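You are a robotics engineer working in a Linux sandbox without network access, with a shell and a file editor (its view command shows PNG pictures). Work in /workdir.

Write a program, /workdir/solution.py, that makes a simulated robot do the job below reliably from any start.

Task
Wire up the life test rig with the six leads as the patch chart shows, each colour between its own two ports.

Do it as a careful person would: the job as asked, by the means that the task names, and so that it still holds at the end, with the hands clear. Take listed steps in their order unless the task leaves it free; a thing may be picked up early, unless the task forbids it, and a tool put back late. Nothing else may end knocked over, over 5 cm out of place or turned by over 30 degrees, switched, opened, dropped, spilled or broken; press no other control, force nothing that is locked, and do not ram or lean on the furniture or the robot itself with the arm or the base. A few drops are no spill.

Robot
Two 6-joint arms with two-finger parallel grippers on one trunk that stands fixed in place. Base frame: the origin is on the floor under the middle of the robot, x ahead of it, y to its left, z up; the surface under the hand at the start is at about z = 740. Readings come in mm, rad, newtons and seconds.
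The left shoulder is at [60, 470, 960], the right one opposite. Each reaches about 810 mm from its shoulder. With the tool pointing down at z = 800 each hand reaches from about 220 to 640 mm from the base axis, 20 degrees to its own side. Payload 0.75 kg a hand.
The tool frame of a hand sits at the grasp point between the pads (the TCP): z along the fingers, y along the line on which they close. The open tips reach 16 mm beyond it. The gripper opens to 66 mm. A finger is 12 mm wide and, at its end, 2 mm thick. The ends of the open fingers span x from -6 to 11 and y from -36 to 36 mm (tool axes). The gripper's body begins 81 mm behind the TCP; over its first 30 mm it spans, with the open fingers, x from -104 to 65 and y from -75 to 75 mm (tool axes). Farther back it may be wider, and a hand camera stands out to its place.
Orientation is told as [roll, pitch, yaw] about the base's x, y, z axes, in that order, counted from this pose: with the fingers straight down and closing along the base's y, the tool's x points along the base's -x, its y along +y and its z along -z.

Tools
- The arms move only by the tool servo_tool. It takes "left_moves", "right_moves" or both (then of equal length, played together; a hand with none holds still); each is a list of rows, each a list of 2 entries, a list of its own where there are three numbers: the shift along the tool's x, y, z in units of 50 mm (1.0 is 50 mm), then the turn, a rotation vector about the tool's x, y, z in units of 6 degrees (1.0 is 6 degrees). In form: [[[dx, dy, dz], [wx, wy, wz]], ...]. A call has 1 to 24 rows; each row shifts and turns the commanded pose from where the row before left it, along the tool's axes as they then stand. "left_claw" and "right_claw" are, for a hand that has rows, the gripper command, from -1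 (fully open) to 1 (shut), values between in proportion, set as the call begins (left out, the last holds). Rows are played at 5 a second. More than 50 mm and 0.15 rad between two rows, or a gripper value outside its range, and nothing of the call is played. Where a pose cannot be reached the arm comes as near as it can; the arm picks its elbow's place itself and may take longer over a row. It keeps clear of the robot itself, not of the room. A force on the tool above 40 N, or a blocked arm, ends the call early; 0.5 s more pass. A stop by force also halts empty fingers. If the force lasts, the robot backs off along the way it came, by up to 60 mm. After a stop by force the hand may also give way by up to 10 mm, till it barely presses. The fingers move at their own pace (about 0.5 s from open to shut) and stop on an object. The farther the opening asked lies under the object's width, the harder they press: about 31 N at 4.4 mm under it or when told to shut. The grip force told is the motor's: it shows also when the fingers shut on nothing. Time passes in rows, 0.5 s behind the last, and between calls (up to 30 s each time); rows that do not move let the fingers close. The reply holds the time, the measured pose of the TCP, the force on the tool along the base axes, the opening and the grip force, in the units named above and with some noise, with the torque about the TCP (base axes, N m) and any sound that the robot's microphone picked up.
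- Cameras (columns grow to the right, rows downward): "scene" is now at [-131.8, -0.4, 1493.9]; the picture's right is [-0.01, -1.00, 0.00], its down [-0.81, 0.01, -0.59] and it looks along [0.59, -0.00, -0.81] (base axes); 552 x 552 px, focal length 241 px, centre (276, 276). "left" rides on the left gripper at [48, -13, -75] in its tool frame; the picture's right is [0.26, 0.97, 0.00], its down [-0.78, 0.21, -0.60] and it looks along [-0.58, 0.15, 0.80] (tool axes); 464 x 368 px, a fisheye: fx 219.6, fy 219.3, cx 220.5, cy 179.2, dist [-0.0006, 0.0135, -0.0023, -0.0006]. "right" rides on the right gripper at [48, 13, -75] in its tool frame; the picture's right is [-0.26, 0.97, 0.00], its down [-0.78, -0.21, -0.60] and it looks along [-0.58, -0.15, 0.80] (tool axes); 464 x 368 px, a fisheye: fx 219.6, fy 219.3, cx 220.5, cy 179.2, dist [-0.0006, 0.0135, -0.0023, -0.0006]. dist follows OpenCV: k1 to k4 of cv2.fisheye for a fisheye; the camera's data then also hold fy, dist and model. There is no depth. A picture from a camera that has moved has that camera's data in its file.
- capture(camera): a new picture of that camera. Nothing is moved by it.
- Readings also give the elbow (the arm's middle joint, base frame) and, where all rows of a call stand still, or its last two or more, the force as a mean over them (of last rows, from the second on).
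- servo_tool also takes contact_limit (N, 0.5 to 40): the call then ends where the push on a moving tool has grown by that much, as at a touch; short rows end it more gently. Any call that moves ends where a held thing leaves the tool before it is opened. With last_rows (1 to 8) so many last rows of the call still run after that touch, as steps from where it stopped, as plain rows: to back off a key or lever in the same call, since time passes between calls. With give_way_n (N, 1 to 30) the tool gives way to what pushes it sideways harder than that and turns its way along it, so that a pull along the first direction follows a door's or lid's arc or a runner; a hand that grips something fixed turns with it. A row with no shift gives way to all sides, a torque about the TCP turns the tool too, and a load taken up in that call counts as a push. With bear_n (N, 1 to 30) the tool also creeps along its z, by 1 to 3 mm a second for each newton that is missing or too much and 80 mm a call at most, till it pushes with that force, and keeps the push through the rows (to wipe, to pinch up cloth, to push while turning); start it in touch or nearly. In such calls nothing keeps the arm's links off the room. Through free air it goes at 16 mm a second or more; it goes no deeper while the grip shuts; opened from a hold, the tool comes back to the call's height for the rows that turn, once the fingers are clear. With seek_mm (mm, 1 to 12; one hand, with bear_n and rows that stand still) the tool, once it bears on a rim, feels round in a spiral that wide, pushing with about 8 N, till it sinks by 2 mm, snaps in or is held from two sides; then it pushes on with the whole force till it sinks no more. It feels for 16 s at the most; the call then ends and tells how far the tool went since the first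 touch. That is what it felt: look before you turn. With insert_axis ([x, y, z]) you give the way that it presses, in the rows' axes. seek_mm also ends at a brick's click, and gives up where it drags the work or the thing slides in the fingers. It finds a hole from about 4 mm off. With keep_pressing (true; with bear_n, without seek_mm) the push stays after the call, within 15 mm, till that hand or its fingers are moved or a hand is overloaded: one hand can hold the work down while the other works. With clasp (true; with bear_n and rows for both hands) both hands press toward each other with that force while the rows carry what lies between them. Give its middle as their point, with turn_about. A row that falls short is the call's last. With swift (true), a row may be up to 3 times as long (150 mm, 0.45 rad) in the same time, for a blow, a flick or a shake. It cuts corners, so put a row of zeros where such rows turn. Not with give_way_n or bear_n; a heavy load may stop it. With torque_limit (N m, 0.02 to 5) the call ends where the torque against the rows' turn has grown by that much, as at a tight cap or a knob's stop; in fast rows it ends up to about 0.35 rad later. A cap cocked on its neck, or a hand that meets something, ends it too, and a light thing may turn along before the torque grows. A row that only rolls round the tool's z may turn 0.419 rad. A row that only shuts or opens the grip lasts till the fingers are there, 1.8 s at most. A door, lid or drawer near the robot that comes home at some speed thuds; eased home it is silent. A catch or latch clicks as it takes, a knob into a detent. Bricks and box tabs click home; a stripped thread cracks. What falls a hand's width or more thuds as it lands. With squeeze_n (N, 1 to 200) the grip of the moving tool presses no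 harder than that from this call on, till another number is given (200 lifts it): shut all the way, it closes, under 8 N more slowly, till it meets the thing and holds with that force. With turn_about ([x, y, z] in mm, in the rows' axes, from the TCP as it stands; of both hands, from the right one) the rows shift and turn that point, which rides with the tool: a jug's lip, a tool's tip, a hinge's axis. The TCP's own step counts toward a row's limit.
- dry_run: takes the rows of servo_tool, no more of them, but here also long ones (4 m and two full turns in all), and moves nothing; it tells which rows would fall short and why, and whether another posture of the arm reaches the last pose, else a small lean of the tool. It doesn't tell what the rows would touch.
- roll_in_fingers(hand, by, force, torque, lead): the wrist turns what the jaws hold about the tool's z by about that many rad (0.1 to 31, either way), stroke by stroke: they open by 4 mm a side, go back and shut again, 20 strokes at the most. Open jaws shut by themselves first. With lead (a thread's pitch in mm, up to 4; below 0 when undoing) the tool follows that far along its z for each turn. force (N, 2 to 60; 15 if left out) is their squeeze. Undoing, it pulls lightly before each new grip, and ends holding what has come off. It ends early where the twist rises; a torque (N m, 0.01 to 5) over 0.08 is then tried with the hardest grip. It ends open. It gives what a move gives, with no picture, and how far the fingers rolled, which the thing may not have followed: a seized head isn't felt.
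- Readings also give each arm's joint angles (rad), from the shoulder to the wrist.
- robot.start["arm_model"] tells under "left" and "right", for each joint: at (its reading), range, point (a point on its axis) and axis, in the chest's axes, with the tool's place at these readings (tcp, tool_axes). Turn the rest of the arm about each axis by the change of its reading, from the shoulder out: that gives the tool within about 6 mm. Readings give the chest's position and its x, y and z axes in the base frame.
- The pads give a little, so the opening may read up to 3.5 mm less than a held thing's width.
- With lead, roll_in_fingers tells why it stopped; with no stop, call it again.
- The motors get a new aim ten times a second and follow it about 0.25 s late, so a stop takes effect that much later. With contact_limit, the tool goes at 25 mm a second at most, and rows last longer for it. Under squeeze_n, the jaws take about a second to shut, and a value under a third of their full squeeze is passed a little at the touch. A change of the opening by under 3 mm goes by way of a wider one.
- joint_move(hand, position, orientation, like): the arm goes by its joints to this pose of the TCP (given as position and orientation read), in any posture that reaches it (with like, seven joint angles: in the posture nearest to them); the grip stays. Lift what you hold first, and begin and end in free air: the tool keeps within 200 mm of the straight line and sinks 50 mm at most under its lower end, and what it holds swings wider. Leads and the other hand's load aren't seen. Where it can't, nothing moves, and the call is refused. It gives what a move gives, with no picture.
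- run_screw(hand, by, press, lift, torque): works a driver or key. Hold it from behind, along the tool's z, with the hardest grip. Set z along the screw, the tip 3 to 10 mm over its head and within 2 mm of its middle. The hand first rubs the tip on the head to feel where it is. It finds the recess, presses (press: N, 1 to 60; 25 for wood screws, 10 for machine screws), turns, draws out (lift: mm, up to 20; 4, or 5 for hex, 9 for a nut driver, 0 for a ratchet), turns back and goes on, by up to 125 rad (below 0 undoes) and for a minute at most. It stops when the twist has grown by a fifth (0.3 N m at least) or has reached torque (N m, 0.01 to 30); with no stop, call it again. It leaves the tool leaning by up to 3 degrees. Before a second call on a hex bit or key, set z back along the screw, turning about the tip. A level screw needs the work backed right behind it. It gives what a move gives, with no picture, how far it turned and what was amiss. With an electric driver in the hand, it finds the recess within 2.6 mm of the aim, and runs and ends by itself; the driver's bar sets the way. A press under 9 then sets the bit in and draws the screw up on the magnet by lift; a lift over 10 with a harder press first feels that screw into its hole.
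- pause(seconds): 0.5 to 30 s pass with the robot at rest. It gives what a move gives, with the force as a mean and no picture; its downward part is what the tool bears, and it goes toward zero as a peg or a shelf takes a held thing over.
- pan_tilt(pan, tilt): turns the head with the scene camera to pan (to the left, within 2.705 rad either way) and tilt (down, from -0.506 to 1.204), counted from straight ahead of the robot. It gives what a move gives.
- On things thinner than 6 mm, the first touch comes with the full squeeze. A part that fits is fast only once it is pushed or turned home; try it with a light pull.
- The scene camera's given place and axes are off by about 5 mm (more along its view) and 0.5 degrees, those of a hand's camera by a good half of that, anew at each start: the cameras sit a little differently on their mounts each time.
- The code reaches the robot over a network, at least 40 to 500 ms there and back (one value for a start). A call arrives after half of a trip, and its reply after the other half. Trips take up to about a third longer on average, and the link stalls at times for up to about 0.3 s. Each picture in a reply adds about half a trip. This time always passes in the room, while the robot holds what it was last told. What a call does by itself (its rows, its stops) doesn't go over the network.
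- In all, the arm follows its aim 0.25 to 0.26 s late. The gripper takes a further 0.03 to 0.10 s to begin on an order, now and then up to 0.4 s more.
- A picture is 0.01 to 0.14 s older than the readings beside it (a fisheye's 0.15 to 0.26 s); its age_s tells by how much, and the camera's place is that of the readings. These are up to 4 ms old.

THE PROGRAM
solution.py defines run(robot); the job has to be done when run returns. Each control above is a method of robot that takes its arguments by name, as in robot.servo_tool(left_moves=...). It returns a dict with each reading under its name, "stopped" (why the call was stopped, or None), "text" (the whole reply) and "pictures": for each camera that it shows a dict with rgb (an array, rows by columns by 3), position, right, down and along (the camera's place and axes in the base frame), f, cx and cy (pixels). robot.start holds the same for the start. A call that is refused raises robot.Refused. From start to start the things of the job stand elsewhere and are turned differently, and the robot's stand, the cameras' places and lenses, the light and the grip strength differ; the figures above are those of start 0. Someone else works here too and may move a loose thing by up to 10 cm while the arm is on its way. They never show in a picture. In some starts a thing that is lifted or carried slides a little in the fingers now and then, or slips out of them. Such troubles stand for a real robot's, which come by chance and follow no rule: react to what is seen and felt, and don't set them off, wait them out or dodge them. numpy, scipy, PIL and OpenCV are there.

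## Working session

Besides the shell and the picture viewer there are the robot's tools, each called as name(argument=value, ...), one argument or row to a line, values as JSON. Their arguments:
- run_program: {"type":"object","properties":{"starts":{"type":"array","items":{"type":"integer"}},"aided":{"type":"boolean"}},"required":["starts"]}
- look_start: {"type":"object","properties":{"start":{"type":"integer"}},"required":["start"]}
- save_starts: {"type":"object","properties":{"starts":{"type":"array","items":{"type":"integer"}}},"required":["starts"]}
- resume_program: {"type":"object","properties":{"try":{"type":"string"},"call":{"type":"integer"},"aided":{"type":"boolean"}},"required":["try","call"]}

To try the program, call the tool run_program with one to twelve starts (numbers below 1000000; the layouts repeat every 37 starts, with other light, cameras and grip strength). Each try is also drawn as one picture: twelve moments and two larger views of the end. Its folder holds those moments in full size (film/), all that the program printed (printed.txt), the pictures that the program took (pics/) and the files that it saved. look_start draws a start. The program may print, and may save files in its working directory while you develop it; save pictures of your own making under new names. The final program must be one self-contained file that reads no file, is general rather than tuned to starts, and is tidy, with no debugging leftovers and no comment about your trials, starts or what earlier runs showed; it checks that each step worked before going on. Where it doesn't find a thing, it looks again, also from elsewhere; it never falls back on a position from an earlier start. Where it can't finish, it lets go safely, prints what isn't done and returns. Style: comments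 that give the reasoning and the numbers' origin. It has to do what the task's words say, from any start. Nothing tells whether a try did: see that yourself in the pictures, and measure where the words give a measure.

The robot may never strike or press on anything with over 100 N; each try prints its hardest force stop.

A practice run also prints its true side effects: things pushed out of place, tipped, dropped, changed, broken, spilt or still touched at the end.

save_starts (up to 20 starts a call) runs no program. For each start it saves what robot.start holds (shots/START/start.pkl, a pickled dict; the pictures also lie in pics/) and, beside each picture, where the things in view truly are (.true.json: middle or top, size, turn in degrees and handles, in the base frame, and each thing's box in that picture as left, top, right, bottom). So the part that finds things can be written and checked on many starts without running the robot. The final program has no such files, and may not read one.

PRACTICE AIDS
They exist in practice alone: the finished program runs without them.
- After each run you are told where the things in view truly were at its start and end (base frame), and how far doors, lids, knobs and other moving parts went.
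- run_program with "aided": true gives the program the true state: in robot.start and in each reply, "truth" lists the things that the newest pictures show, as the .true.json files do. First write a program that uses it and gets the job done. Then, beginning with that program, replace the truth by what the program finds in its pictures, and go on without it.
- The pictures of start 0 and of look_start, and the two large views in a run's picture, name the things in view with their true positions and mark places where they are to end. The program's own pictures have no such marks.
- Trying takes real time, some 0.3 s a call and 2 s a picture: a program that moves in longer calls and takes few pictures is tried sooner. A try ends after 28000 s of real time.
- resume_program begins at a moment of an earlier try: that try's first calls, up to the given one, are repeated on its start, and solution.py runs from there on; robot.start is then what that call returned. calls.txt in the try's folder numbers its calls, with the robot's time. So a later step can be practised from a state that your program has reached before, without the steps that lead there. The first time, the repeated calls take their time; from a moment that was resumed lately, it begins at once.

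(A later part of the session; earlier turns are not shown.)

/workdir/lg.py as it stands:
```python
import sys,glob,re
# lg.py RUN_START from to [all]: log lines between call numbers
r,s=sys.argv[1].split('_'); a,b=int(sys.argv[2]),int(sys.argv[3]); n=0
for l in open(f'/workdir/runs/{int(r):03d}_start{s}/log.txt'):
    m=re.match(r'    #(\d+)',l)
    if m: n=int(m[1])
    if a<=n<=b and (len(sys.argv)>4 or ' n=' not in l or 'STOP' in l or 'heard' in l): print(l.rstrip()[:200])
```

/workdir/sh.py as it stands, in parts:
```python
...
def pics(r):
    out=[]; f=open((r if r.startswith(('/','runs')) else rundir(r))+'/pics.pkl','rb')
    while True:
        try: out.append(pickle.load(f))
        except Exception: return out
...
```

View /workdir/v/a.png

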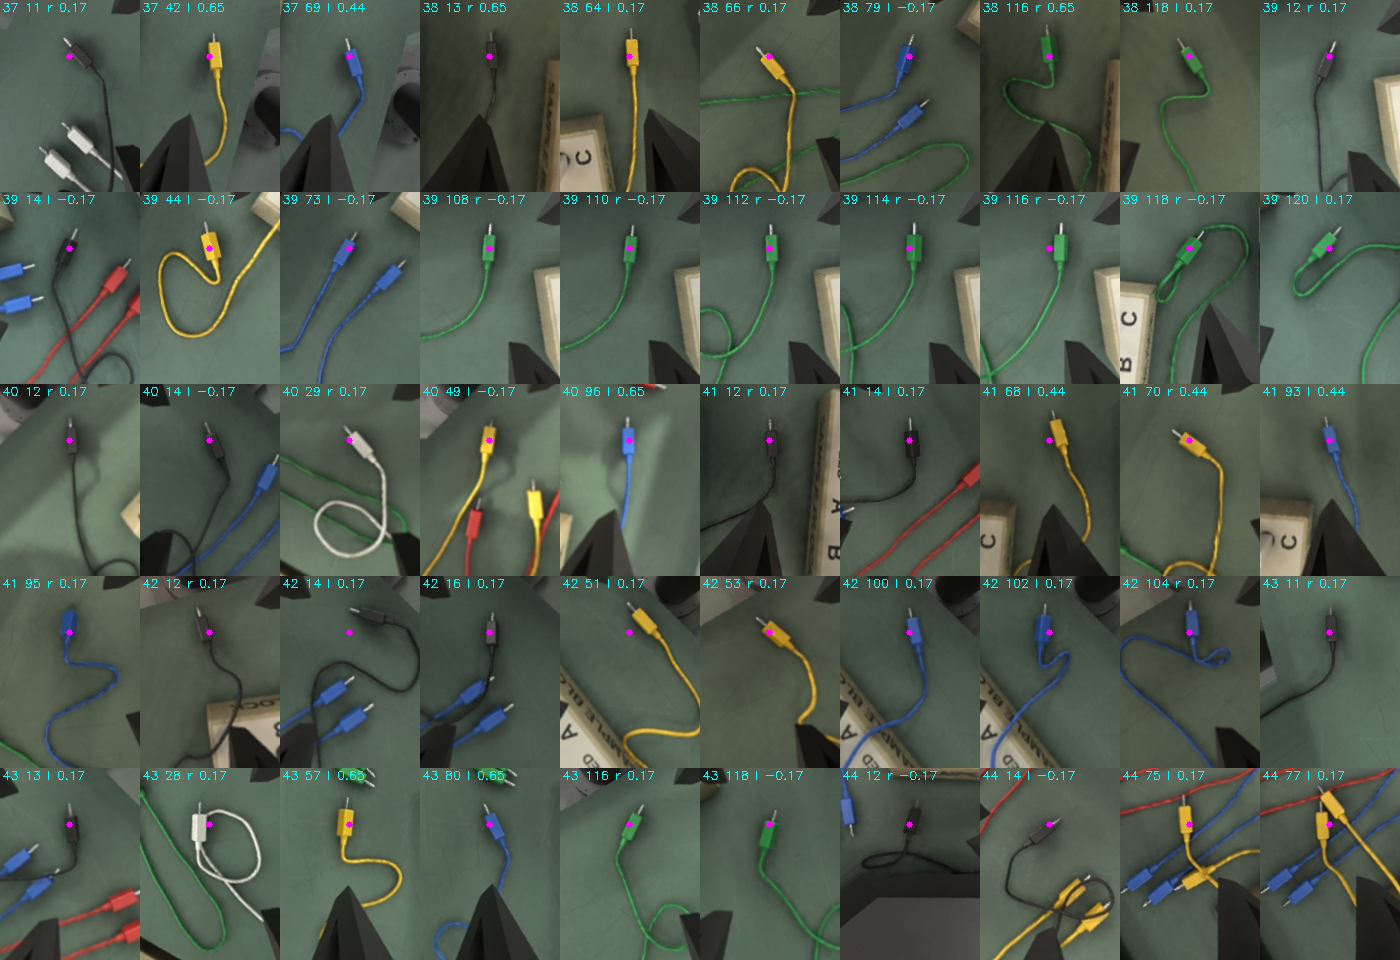

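```bash
cd /workdir && python lg.py 28_45 366 380 all | cut -c1-150; python lg.py 28_43 710 722 all | cut -c1-150;  python lg.py 28_41 798 840 | cut -c1-150; python lg.py 28_39 736 870 | grep -E "^(plan|insp|stag|land)" | cut -c1-150; python sh.py 0.72 4 28_45 58:61 28_43 111:113 28_41 100:103 28_39 106:108 118:120
```

```text
    #366 [631.6] r n=24 (279 -502 1020) F (3.0 -0.00 -8.0) op 21.80
    #367 pic 57 scene
scene blue [[(277 299) 2.68 0.75]]
    #368 [635.6] l n=9 (307 296 883) F (3.0 -0.00 5.0) op 66.20
    #369 [636.5] l n=1 (307 295 882) F (3.0 -0.00 5.0) op 66.20
    #370 pic 58 left inspect
inspect left (277 299 746) [[(272 290) 2.59 0.75] [(280 303) 2.67 0.69]]
staging 284.55
plan blue lead in counter 3 left (272 290) 2.59 0.17 [(279 -92) -1.57 right]
    #371 [640.8] l n=3 (268 292 798) F (4.0 -2.00 4.0) op 26.80
    #372 [641.7] l n=1 (267 292 796) F (4.0 -2.00 6.0) op 26.80
    #373 pic 59 left hover
hover [[(-0.33 -1.60) 0.00 0.76]]
    #374 [643.5] l n=2 (270 296 775) F (-4.0 1.00 4.0) op 26.80
    #375 [644.4] l n=1 (271 296 770) F (-8.0 9.0 21.0) op 27.10
    #376 [645.7] l n=4 (272 295 770) F (-1.00 0.00 4.0) op 26.80 STOP stopped in row 3 (left hand): the force on the tool passed its limit at 42 N (th
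    #377 [646.6] l n=1 (272 295 770) F (-5.0 4.0 -0.00) op 26.80
touch (-0.46 -1.71 12.7)
    #378 [647.9] l n=3 (274 292 805) F (-2.00 3.0 -8.0) op 26.80
TROUBLE something lies under the fingers
== blue
    #379 [650.8] l n=11 (280 496 1018) F (-1.00 0.00 -7.0) op 26.80
    #380 pic 60 scene
scene blue [[(280 298) 2.68 0.73]]
    #710 [1311.9] r n=11 (350 -209 881) F (2.00 0.00 4.0) op 65.70
    #711 [1313.0] r n=1 (350 -210 880) F (0.00 -0.00 4.0) op 65.70
    #712 pic 108 right inspect
inspect right (315 -227 746) [[(313 -227) 2.45 0.82] [(322 -215) 2.63 0.72]]
staging 265.51
plan green lead in battery EARTH right (313 -227) 2.45 0.17 [(284 -37.8) 2.62 left]
    #713 [1321.1] r n=19 (317 -223 799) F (2.00 1.00 5.0) op 26.70
    #714 [1322.2] r n=1 (316 -223 798) F (-1.00 -0.00 4.0) op 26.70
    #715 pic 109 right hover
hover [[(-0.17 -0.85) -0.01 0.82]]
    #716 [1324.3] r n=2 (316 -226 778) F (2.00 1.00 6.0) op 26.70
    #717 [1325.3] r n=1 (317 -226 769) F (-1.00 -0.00 16.0) op 26.00
    #718 [1326.9] r n=4 (319 -224 769) F (-2.00 -1.00 4.0) op 27.00 STOP stopped in row 4 (right hand): the force on the tool passed its limit at 44 N
    #719 [1328.0] r n=1 (319 -224 770) F (0.00 0.00 -2.00) op 23.90
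touch (-0.90 -3.2 12.6)
    #720 [1329.5] r n=3 (319 -223 804) F (-1.00 -1.00 -9.0) op 23.90
TROUBLE something lies under the fingers
== green
    #721 [1333.8] r n=17 (286 -496 1018) F (2.00 1.00 -7.0) op 23.90
    #722 pic 110 scene
scene green [[(315 -227) 2.41 0.76]]
    #798 pic 102 scene
scene blue [[(365 -260) -2.54 0.85]]
    #801 pic 103 right inspect
inspect right (365 -260 746) [[(363 -261) -2.46 0.95]]
staging 11.43
plan blue lead in sample B right (363 -261) -2.46 0.17 [(272 -298) -2.62 right]
    #804 pic 104 right hover
hover [[(-0.07 -0.95) 0.01 0.95]]
touch (-2.67 -0.12 -1.62)
touch (-1.12 0.04 -0.93)
== blue
    #819 pic 105 right inspect
inspect right (272 -298 746) [[(348 -255) -2.79 0.96]]
staging 10.25
plan blue lead in sample B right (348 -255) -2.79 0.17 [(272 -298) -2.62 right]
    #822 pic 106 right hover
hover [[(0.61 -0.01) 0.00 0.97]]
touch (0.74 -1.24 -1.55)
touch (0.85 0.40 -1.03)
== blue
    #837 pic 107 right inspect
inspect right (272 -298 746) [[(344 -253) -2.81 0.95]]
staging 10.09
plan blue lead in sample B right (344 -253) -2.81 0.17 [(272 -298) -2.62 right]
    #840 pic 108 right hover
hover [[(1.27 -0.54) 0.01 0.97]]
inspect right (366 -382 746) [[(370 -378) 2.80 0.97] [(387 -343) 2.83 0.94]]
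staging 441.85
plan green lead in battery EARTH right (370 -378) 2.80 -0.17 [(268 -74) 2.88 left]
landing 5.66
inspect right (268 -74 746) [[(268 -75) 2.80 0.97]]
staging 406.85
plan green lead in battery EARTH right (268 -75) 2.80 -0.17 [(268 -74) 2.88 left]
landing 5.66
inspect right (268 -74 746) [[(269 -74) 2.77 0.96]]
staging 406.83
plan green lead in battery EARTH right (269 -74) 2.77 -0.17 [(268 -74) 2.88 left]
landing 5.66
inspect right (268 -74 746) [[(267 -72) 2.93 0.94]]
staging 403.94
plan green lead in battery EARTH right (267 -72) 2.93 -0.17 [(268 -74) 2.88 left]
landing 5.66
inspect right (268 -74 746) [[(268 -68) 2.84 0.91] [(338 -110) 2.09 0.47]]
staging 404.32
plan green lead in battery EARTH right (268 -68) 2.84 -0.17 [(268 -74) 2.88 left]
landing 5.66
inspect right (268 -74 746) [[(271 -61) 2.84 0.93]]
staging 533.61
plan green lead in battery EARTH right (271 -61) 2.84 -0.17 [(268 -74) -1.57 left]
landing 359.55
inspect right (268 -74 746) [[(269 -73) -2.10 0.80] [(220 -98) 3.12 0.47] [(204 -67) -2.07 0.46] [(274 10.4) -1.95 0.46]]
staging 37.60
plan green lead in battery EARTH left (269 -73) -2.10 0.17 [(308 266) -2.09 left]
```

View /workdir/v/a.png

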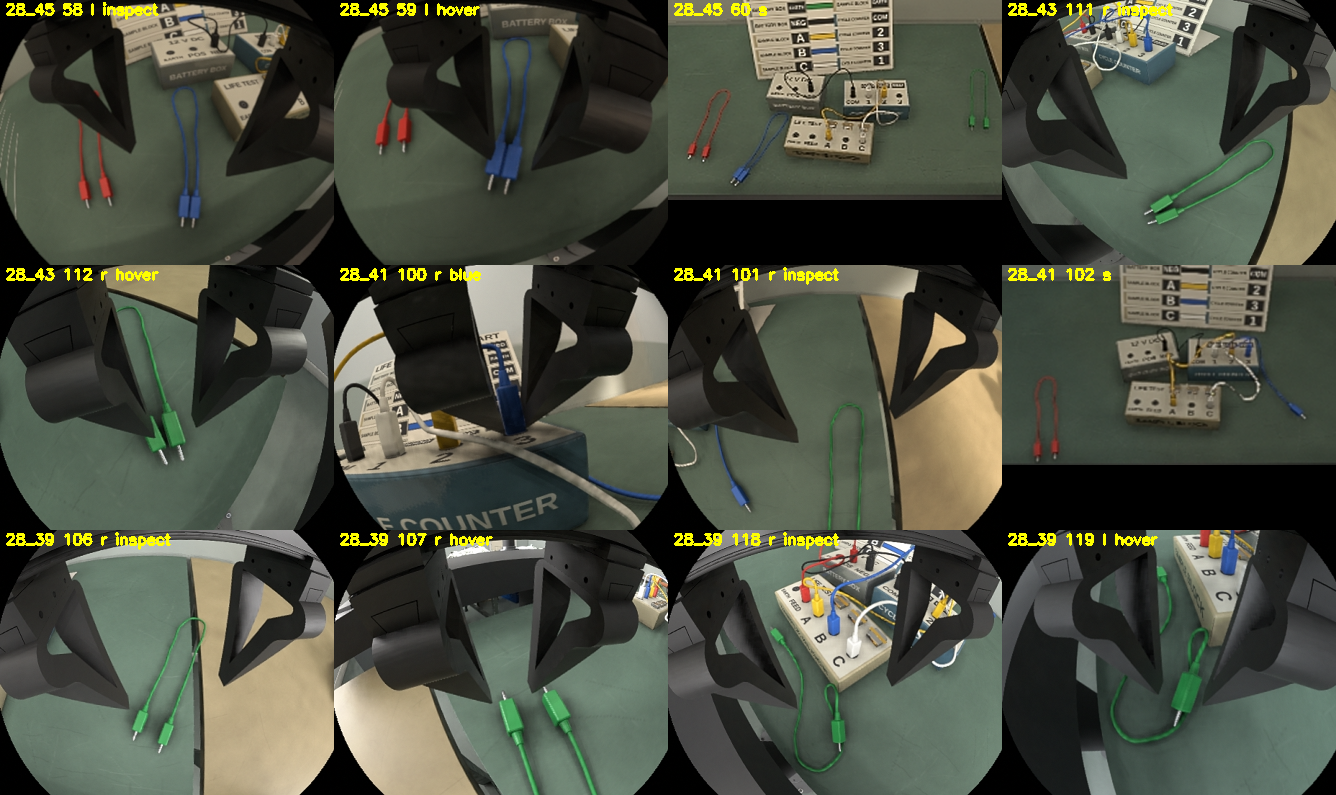

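```bash
cd /workdir && python - <<'E'
from sh import *
for r in('28_40','28_44'):
    P=pics(r); print(r,' '.join(f"{i}{p['cam'][0]}{p['tag'][:2]}" for i,p in enumerate(P) if p['tag'] not in('survey',) and (i<4 or p['tag'] not in ('black','white','yellow','blue','red','green'))))
E
python sh.py 0.72 4 28_40 45:53 67:71 79:83
```

```text
28_40 0s 9s 10rin 11rho 12rin 13lho 14lin 15lho 16lgr 19lin 20lho 21lin 22lho 23lgr 26s 27rin 28rho 29rin 30rho 31rgr 37rin 38s 39rin 40rho 41rin 42rho 43rgr 46s 47lin 48lho 49rin 50rho 51rgr 59rin 60rho 61rgr 65rin 66rho 67rho 68rho 69rgr 78rin 79rho 80rho 81rho 82rgr 87rin 88rho 89rgr 92s 93lin 94lho 95lgr 96rin 97rho 98rgr 100s 109s 110rin 111rho 112rgr 114s 123s 124rin 125rho 126rgr 129rin 130s 131rin 132rho 133rho 134s 135rin 136rho 137rin 138rho 139s 140rin 141rho 142s 143rin 144rho 145s 146rin 147rho
28_44 0s 9s 10rin 11rho 12lin 13lho 14lin 15lho 16lgr 24lin 25lho 26s 27lin 28lho 29lgr 37lin 38lho 39lgr 47lin 48lho 49lgr 56s 57rin 58rho 59rgr 63rin 64rho 65rin 66rho 67rgr 72s 73lin 74lho 75lin 76lho 77lin 78lho 79lin 80lho 81s 82lin 83lho 84lin 85lho 86s 87lin 88rho 89s 90lin 91lho 92lin 93rho 94rin 95rho 96s 97rin 98rho 99rin 100rho 101s 102lin 103lho 104lin 105lho 106lin 107lho 108lin 109rho 110rgr 114rin 115rho 116rin 117rho 118rgr 121s 122lin
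```

View /workdir/v/a.png

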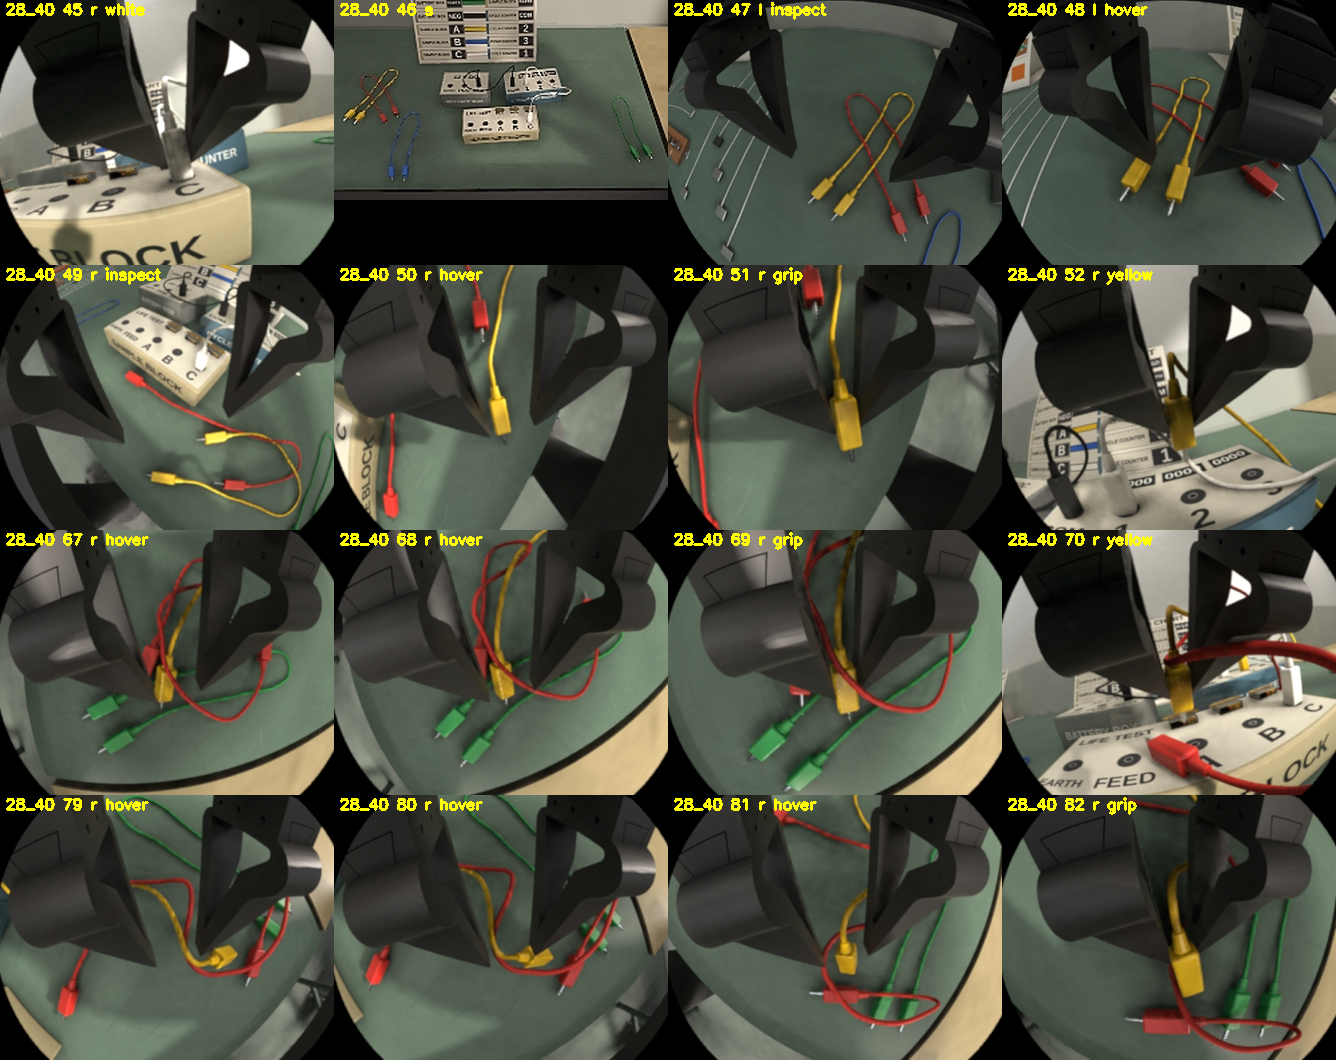

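```bash
cd /workdir && wc -l src/*.py && cat src/a_geom.py src/b_arm.py
```

```text
  147 src/a_geom.py
  220 src/b_arm.py
  184 src/c_box.py
   40 src/d_survey.py
  121 src/e_plug.py
   95 src/f_chart.py
  144 src/g_hand.py
   34 src/h_held.py
  175 src/i_cell.py
  242 src/j_insert.py
  378 src/k_job.py
 1780 total
import base64
import functools
import itertools

import cv2
import numpy as np
from scipy import ndimage
from scipy.optimize import least_squares, linear_sum_assignment, minimize
from scipy.spatial import ConvexHull
from scipy.spatial.transform import Rotation

# ---------------------------------------------------------------------------
# Geometry. Lengths are in mm and angles in rad, in the base frame.
# ---------------------------------------------------------------------------
rad = np.radians
norm = np.linalg.norm
UP = np.array([0.0, 0.0, 1.0])
TABLE = 740.0  # height of the bench top


def rot_x(a):
    return np.array([[1, 0, 0], [0, np.cos(a), -np.sin(a)], [0, np.sin(a), np.cos(a)]])


def rot_y(a):
    return np.array([[np.cos(a), 0, np.sin(a)], [0, 1, 0], [-np.sin(a), 0, np.cos(a)]])


def rot_z(a):
    return np.array([[np.cos(a), -np.sin(a), 0], [np.sin(a), np.cos(a), 0], [0, 0, 1]])


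def rot_of(vector):
    return cv2.Rodrigues(np.array(vector, float))[0]


def vector_of(rotation):
    return Rotation.from_matrix(rotation).as_rotvec()


def wrap(a):
    return (a + np.pi) % (2 * np.pi) - np.pi


def unit(v):
    return v / (norm(v, axis=-1, keepdims=True) + 1e-12)


def heading(a):
    return np.stack([np.cos(a), np.sin(a), np.zeros_like(a, float)], -1)


def bearing(v):
    return np.arctan2(v[..., 1], v[..., 0])


def tool_axes(yaw, pitch=0.0, roll=0.0):
    """The tool's axes, as columns, for an orientation as the robot tells it."""
    return rot_z(yaw) @ rot_y(pitch) @ rot_x(roll) @ np.diag([-1.0, 1.0, -1.0])


class View:
    """A picture with its lens, seen from a pose (axes: right, down, along)."""

    def __init__(self, picture, position=None, axes=None):
        self.picture = picture
        self.rgb = picture["rgb"]
        if position is None:
            position = picture["position"]
            u, _, vt = np.linalg.svd(np.array([picture[k] for k in ("right", "down", "along")]).T)
            axes = u @ vt
        self.position, self.axes = np.array(position, float), axes
        self.focal = np.array([picture["f"], picture.get("fy", picture["f"])])
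        self.centre = np.array([picture["cx"], picture["cy"]])
        self.dist = picture["dist"] if picture.get("model") == "fisheye" else None

    def moved(self, change):
        """The same picture from a pose shifted by change[:3] and turned by change[3:]."""
        return View(self.picture, self.position + change[:3], rot_of(change[3:]) @ self.axes)

    def stretch(self, angle):
        a, k = angle * angle, self.dist
        return 1 + a * (k[0] + a * (k[1] + a * (k[2] + a * k[3])))

    def pixels(self, points):
        v = (np.asarray(points, float) - self.position) @ self.axes
        if self.dist is None:
            return self.centre + self.focal * v[..., :2] / np.maximum(v[..., 2:], 1e-3)
        r = np.hypot(v[..., :1], v[..., 1:2]) + 1e-9
        angle = np.minimum(np.arctan2(r, v[..., 2:]), 1.7)
        return self.centre + self.focal * v[..., :2] * (angle * self.stretch(angle) / r)

    def rays(self, pixels):
        p = (np.asarray(pixels, float) - self.centre) / self.focal
        if self.dist is None:
            return unit(np.concatenate([p, np.ones_like(p[..., :1])], -1)) @ self.axes.T
        r = np.hypot(p[..., :1], p[..., 1:]) + 1e-9
        angle = r
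        for _ in range(4):
            angle = r / self.stretch(angle)
        return np.concatenate([p * np.sin(angle) / r, np.cos(angle)], -1) @ self.axes.T

    def on_level(self, pixels, z):
        """Where the pixels' rays meet the level plane at height z."""
        d = self.rays(pixels)
        return self.position + d * (z - self.position[2]) / np.minimum(d[..., 2:], -1e-3)

    def shows(self, pixels, margin=0):
        """Which pixels lie in the picture; a fisheye's image circle ends 1.1 rad off its axis."""
        size = np.array(self.rgb.shape[1::-1])
        ok = np.all((pixels >= margin) & (pixels <= size - 1 - margin), -1)
        if self.dist is not None:
            ok &= norm(pixels - self.centre, axis=-1) < 1.1 * self.focal[0] - margin
        return ok

    def sample(self, image, points):
        """Values of an image at a two-dimensional array of points in space."""
        uv = self.pixels(points).astype(np.float32)
        return cv2.remap(image, uv, None, cv2.INTER_LINEAR, borderMode=cv2.BORDER_REPLICATE)

    def grey(self):
        return self.rgb.astype(np.float32).mean(2)


class Solid:
    """A convex thing, given by its corners."""

    def __init__(self, corners):
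        self.planes = np.unique(ConvexHull(corners).equations.round(6), axis=0)

    def heights(self, points):
        return np.asarray(points) @ self.planes[:, :3].T + self.planes[:, 3]

    def gap(self, points):
        """How far points lie outside, at least."""
        return functools.reduce(np.maximum, (points @ plane[:3] + plane[3] for plane in self.planes))

    def hides(self, eye, points, margin=0.0):
        start, end = self.heights(eye) - margin, self.heights(points) - margin
        crossing = start / np.where(np.abs(start - end) < 1e-9, 1e-9, start - end)
        enters = np.where(start > 0, np.where(end > 0, 2, crossing), 0).max(-1)
        leaves = np.where((start <= 0) & (end > 0), crossing, 1).min(-1)
        return enters < leaves


def corners(xs, ys, zs):
    return np.array(list(itertools.product(xs, ys, zs)), float)
# ---------------------------------------------------------------------------
# The arms: turn, shoulder, elbow, then a roll-pitch-roll wrist. Link lengths
# and ranges are those of robot.start["arm_model"].
# ---------------------------------------------------------------------------
UPPER_ARM, FOREARM, HAND = 305.9, 300.0, 199.7
CRANK = np.arctan2(60, 300)  # the elbow sits 60 mm off the upper arm's line
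# The elbow is straight at 0.2 rad; near there its friction reads as a force that stops the arm.
LOWEST = np.array([-3.0, -1.75, 0.55, -2.9, 0.27, -3.02])
HIGHEST = np.array([3.0, 1.17, 3.05, 2.9, 2.16, 3.02])
# What a plan keeps clear of those limits, so that a closer look may still shift a pose by 15 mm.
SPARE = np.array([0.1, 0.06, 0.18, 0.1, 0.07, 0.12])
# How far a joint's aim runs ahead of it when it turns backward and forward (friction and sag).
LEAD = np.array([[-3, -45, -10, -6, -6, -6], [3, -3, 2, 6, 6, 6]]) / 1000
STIFFNESS = np.array([130, 190, 400, 100, 130, 50.0])  # N m per rad, from how far pushed joints give
# Spread of what the readings get wrong: six joint zeros, the shoulder's place, and the camera's
# place and turn on its mount.
ARM_SPREAD = np.r_[0.01, 0.02, 0.03, 0.08, 0.05, 0.05, [3.0] * 3, [3.0] * 3, [0.007] * 3]


def chain(q):
    """The TCP (from the shoulder), the tool's axes, and each joint's place and axis."""
    turn = rot_z(q[0])
    elbow = turn @ rot_y(q[1] + CRANK)[:, 2] * UPPER_ARM
    fore = turn @ rot_y(q[1] + q[2])
    wrist = elbow + fore[:, 2] * FOREARM
    rolled = fore @ rot_z(q[3])
    axes = rolled @ rot_y(q[4]) @ rot_z(q[5])
    places = np.array([np.zeros(3), np.zeros(3), elbow, wrist, wrist, wrist])
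    spins = np.array([UP, turn[:, 1], turn[:, 1], fore[:, 2], rolled[:, 1], axes[:, 2]])
    return wrist + axes[:, 2] * HAND, axes, places, spins


def posture(tcp, axes):
    """Joint angles for one or many tool poses (from the shoulder), wrist bent forward; NaN if out of reach."""
    wrist = tcp - axes[..., 2] * HAND
    r = norm(wrist, axis=-1)
    r = np.where((r > 60) & (r < UPPER_ARM + FOREARM - 1), r, np.nan)
    lift = np.arccos((UPPER_ARM ** 2 + r * r - FOREARM ** 2) / (2 * UPPER_ARM * r))
    bend = np.arccos((r * r - UPPER_ARM ** 2 - FOREARM ** 2) / (2 * UPPER_ARM * FOREARM))
    turn, shoulder, elbow = bearing(wrist), np.arccos(wrist[..., 2] / r) - lift - CRANK, bend + CRANK
    pitch = (shoulder + elbow)[..., None]
    side, fore = heading(turn + np.pi / 2), np.sin(pitch) * heading(turn) + np.cos(pitch) * UP
    m = np.stack([np.cross(side, fore), side, fore], -2) @ axes
    return np.stack([turn, shoulder, elbow, bearing(m[..., 2]), np.arccos(np.clip(m[..., 2, 2], -1, 1)),
                     np.arctan2(m[..., 2, 1], -m[..., 2, 0])], -1)


class Trouble(Exception):
    """A step did not work out; the job goes on from a fresh look."""


class Link:
    """The robot, with its newest readings and a count of the snaps that it has heard."""

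    def __init__(self, robot):
        self.robot, self.readings, self.snaps = robot, robot.start, 0

    def call(self, name, **arguments):
        try:
            reply = getattr(self.robot, name)(**arguments)
        except self.robot.Refused as refusal:
            raise Trouble(f"the robot refused {name}: {refusal}") from None
        if "left_position" in reply:
            self.readings = reply
        self.snaps += any(line.startswith("heard") and "snap" in line for line in reply.get("text", "").splitlines())
        return reply

    def capture(self, camera):
        return self.call("capture", camera=camera)["pictures"][camera]


class Arm:
    """One arm. Joint angles are as read; poses are true ones, corrected by `error`."""

    def __init__(self, link, side):
        self.link, self.side = link, side
        self.sign = 1 if side == "right" else -1
        self.shoulder = np.add(link.readings["chest position"], link.readings["arm_model"][side]["point"][1])
        self.error = np.zeros(len(ARM_SPREAD))
        self.lead = LEAD.copy()
        self.update()
        self.aim = self.q.copy()
        self.adrift = False  # whether the robot's commanded pose may differ from `aim`

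    def reading(self, name):
        return self.link.readings[f"{self.side}_{name}"]

    def update(self):
        """Take the joint angles from the readings, sharpened by the steadier reading of the pose."""
        j = self.reading("joint angles")
        q = np.array([self.sign * j[0], j[1], j[3], self.sign * j[4], j[5], self.sign * j[6]])
        roll, pitch, yaw = self.reading("orientation")
        tcp, axes, places, spins = chain(q)
        jac = np.c_[np.cross(spins, tcp - places), HAND * spins].T
        miss = np.r_[self.reading("position") - self.shoulder - tcp, HAND * vector_of(tool_axes(yaw, pitch, roll) @ axes.T)]
        self.q = q + np.linalg.solve(jac.T @ jac + 50 ** 2 * np.eye(6), jac.T @ miss)

    def pose(self, q=None, error=None):
        error = self.error if error is None else error
        tcp, axes = chain((self.q if q is None else q) + error[:6])[:2]
        return self.shoulder + error[6:9] + tcp, axes

    def point(self, local, q=None):
        tcp, axes = self.pose(q)
        return tcp + np.asarray(local) @ axes.T

    def view(self, picture, q=None, error=None):
        """A picture of this hand's camera, from where the camera truly was."""
        q, error = self.q if q is None else q, self.error if error is None else error
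        told, (told_tcp, told_axes), (tcp, axes) = View(picture), chain(q)[:2], self.pose(q, error)
        mount = (told.position - self.shoulder - told_tcp) @ told_axes + error[9:12]
        return View(picture, tcp + axes @ mount, axes @ rot_of(error[12:]) @ told_axes.T @ told.axes)

    def look(self):
        # A picture can be 0.26 s older than the readings, so the arm must have come to rest.
        self.play([self.aim])
        return self.view(self.link.capture(self.side))

    def joints_for(self, tcp, axes, spare=SPARE):
        """Joint angles for one or many tool poses, and whether the arm reaches them."""
        q = posture(tcp - self.shoulder - self.error[6:9], axes) - self.error[:6]
        return q, np.all((q > LOWEST + spare) & (q < HIGHEST - spare), -1)

    def bring(self, q, local, place, along=None, toward=None, ease=(1, 1, 1, 0, 0, 0)):
        """Change q little, so that a point of the tool gets to a place, and its line `along` points
        `toward`. `ease` tells how freely each joint may take part. Near the stretched wrist, where
        the plugs go in, this stays tame while a full pose would spin the forearm."""
        q, ease = np.array(q, float), np.array(ease, float)
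        for _ in range(12):
            tcp, axes, places, spins = chain(q + self.error[:6])
            point = tcp + axes @ local
            jac, miss = np.cross(spins, point - places).T, place - self.shoulder - self.error[6:9] - point
            if along is not None:
                jac = np.r_[jac, 100 * np.cross(spins, axes @ along).T]
                miss = np.r_[miss, 100 * (toward - axes @ along)]
            jac = jac * ease
            step = ease * np.linalg.solve(jac.T @ jac + 9 * np.eye(6), jac.T @ miss)
            q += step * min(1, 0.3 / (np.abs(step).max() + 1e-9))
            if np.abs(step).max() < 1e-4:
                break
        return q

    def passing(self, q, place):
        """Joint angles like q with the TCP at a place, the wrist straightened as far as that needs; or None."""
        for bend in np.linspace(q[4], 0.4, 5):
            there = self.bring(np.r_[q[:4], bend, q[5]], np.zeros(3), place)
            if np.all((there > LOWEST) & (there < HIGHEST)) and norm(self.pose(there)[0] - place) < 5:
                return there
        return None

    def way(self, start, goal, step=30.0):
        """Joint angles from start to goal: the wrist turns evenly while the TCP goes straight."""
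        a, b = self.pose(start)[0], self.pose(goal)[0]
        count = int(max(norm(b - a) / step, norm(goal - start) / 0.14)) + 1
        while True:
            way = [self.bring(start + (goal - start) * t, np.zeros(3), a + (b - a) * t) for t in np.arange(1, count) / count]
            way = [q if q[2] > LOWEST[2] - 0.1 else start + (goal - start) * (i + 1) / count for i, q in enumerate(way)]
            if self.strain([start] + way + [goal]) < 1:
                return way + [goal]
            count += 1 + count // 5

    @staticmethod
    def rows(way):
        poses = [chain(q)[:2] for q in way]
        return [[list((p1 - p0) @ r0 / 50), list(vector_of(r0.T @ r1) / rad(6))]
                for (p0, r0), (p1, r1) in zip(poses, poses[1:])]

    def strain(self, way):
        """The longest row of a way, as a share of what is safe: 1 unit (50 mm) and 1.43 units (0.15 rad) are allowed."""
        return np.max(norm(self.rows(way), axis=2) / [0.95, 1.35])

    def play(self, way, opening=None, **options):
        """Aim at these joint angles in turn. Gives why the arm was stopped, or None."""
        way = [q for a, b in zip([self.aim, *way], way) for q in np.linspace(a, b, 2 + int(self.strain([a, b]) ** 1.3))[1:]]
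        if opening is not None:
            options[self.side + "_claw"] = 1 - opening / 33
        for first in range(0, len(way), 24):
            part = list(way[first:first + 24])
            reply = self.link.call("servo_tool", **{self.side + "_moves": self.rows([self.aim] + part)}, **options)
            self.update()
            self.aim = np.array(self.q if reply["stopped"] else part[-1])
            self.adrift |= "out of reach" in reply["text"]
            if reply["stopped"]:
                return reply["stopped"]
        return None

    def jump(self, q):
        """Go by the robot's own joint_move. Rows count from the commanded pose, which the robot
        does not tell; after this move it is known."""
        tcp, axes = chain(q)[:2]
        yaw, pitch, roll = Rotation.from_matrix(axes @ tool_axes(0)).as_euler("ZYX")
        stopped = self.link.call("joint_move", hand=self.side, position=list(self.shoulder + tcp), orientation=[roll, pitch, yaw],
                                 like=[self.sign * q[0], q[1], 0.0, q[2], self.sign * q[3], q[4], self.sign * q[5]])["stopped"]
        self.update()
        self.aim, self.adrift = np.array(self.q if stopped else q), False

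    def move(self, *goals, step=30.0, **options):
        """Go through these joint angles; at the last, each joint is aimed beyond its goal by what
        friction holds back. Gives why the arm was stopped, or None."""
        change = goals[-1] - ([self.q] + list(goals))[-2]
        side, joints = (change > 0).astype(int), np.arange(6)
        moving = (np.abs(change) > 0.0006) | (len(goals) > 1)
        aims = [self.aim] + [q + self.lead.mean(0) for q in goals[:-1]] + [np.where(moving, goals[-1] + self.lead[side, joints], self.aim)]
        stopped = self.play([q for a, b in zip(aims, aims[1:]) for q in self.way(a, b, step)], **options)
        if not stopped:
            moving &= np.abs(change) > 0.01 * (len(goals) > 1)
            seen = np.clip(self.aim - self.q, LEAD[side, joints] - 0.015, LEAD[side, joints] + 0.015)
            self.lead[side[moving], joints[moving]] = seen[moving]
        return stopped

    def pushing(self, q, local, force):
        """The aim at which the arm, standing at q, puts this force (N) on a point of the tool."""
        tcp, axes, places, spins = chain(q)
        return q + np.cross(spins, tcp + axes @ local - places) @ force / 1000 / STIFFNESS

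    def rest(self):
        """Aim where the arm stands, so that it stops pressing on what it touches."""
        self.lead = LEAD.copy()
        reach = norm(chain(self.q)[0][:2])
        return self.q + [0, -0.02 * reach / 650, -0.004, 0, 0, 0]
```

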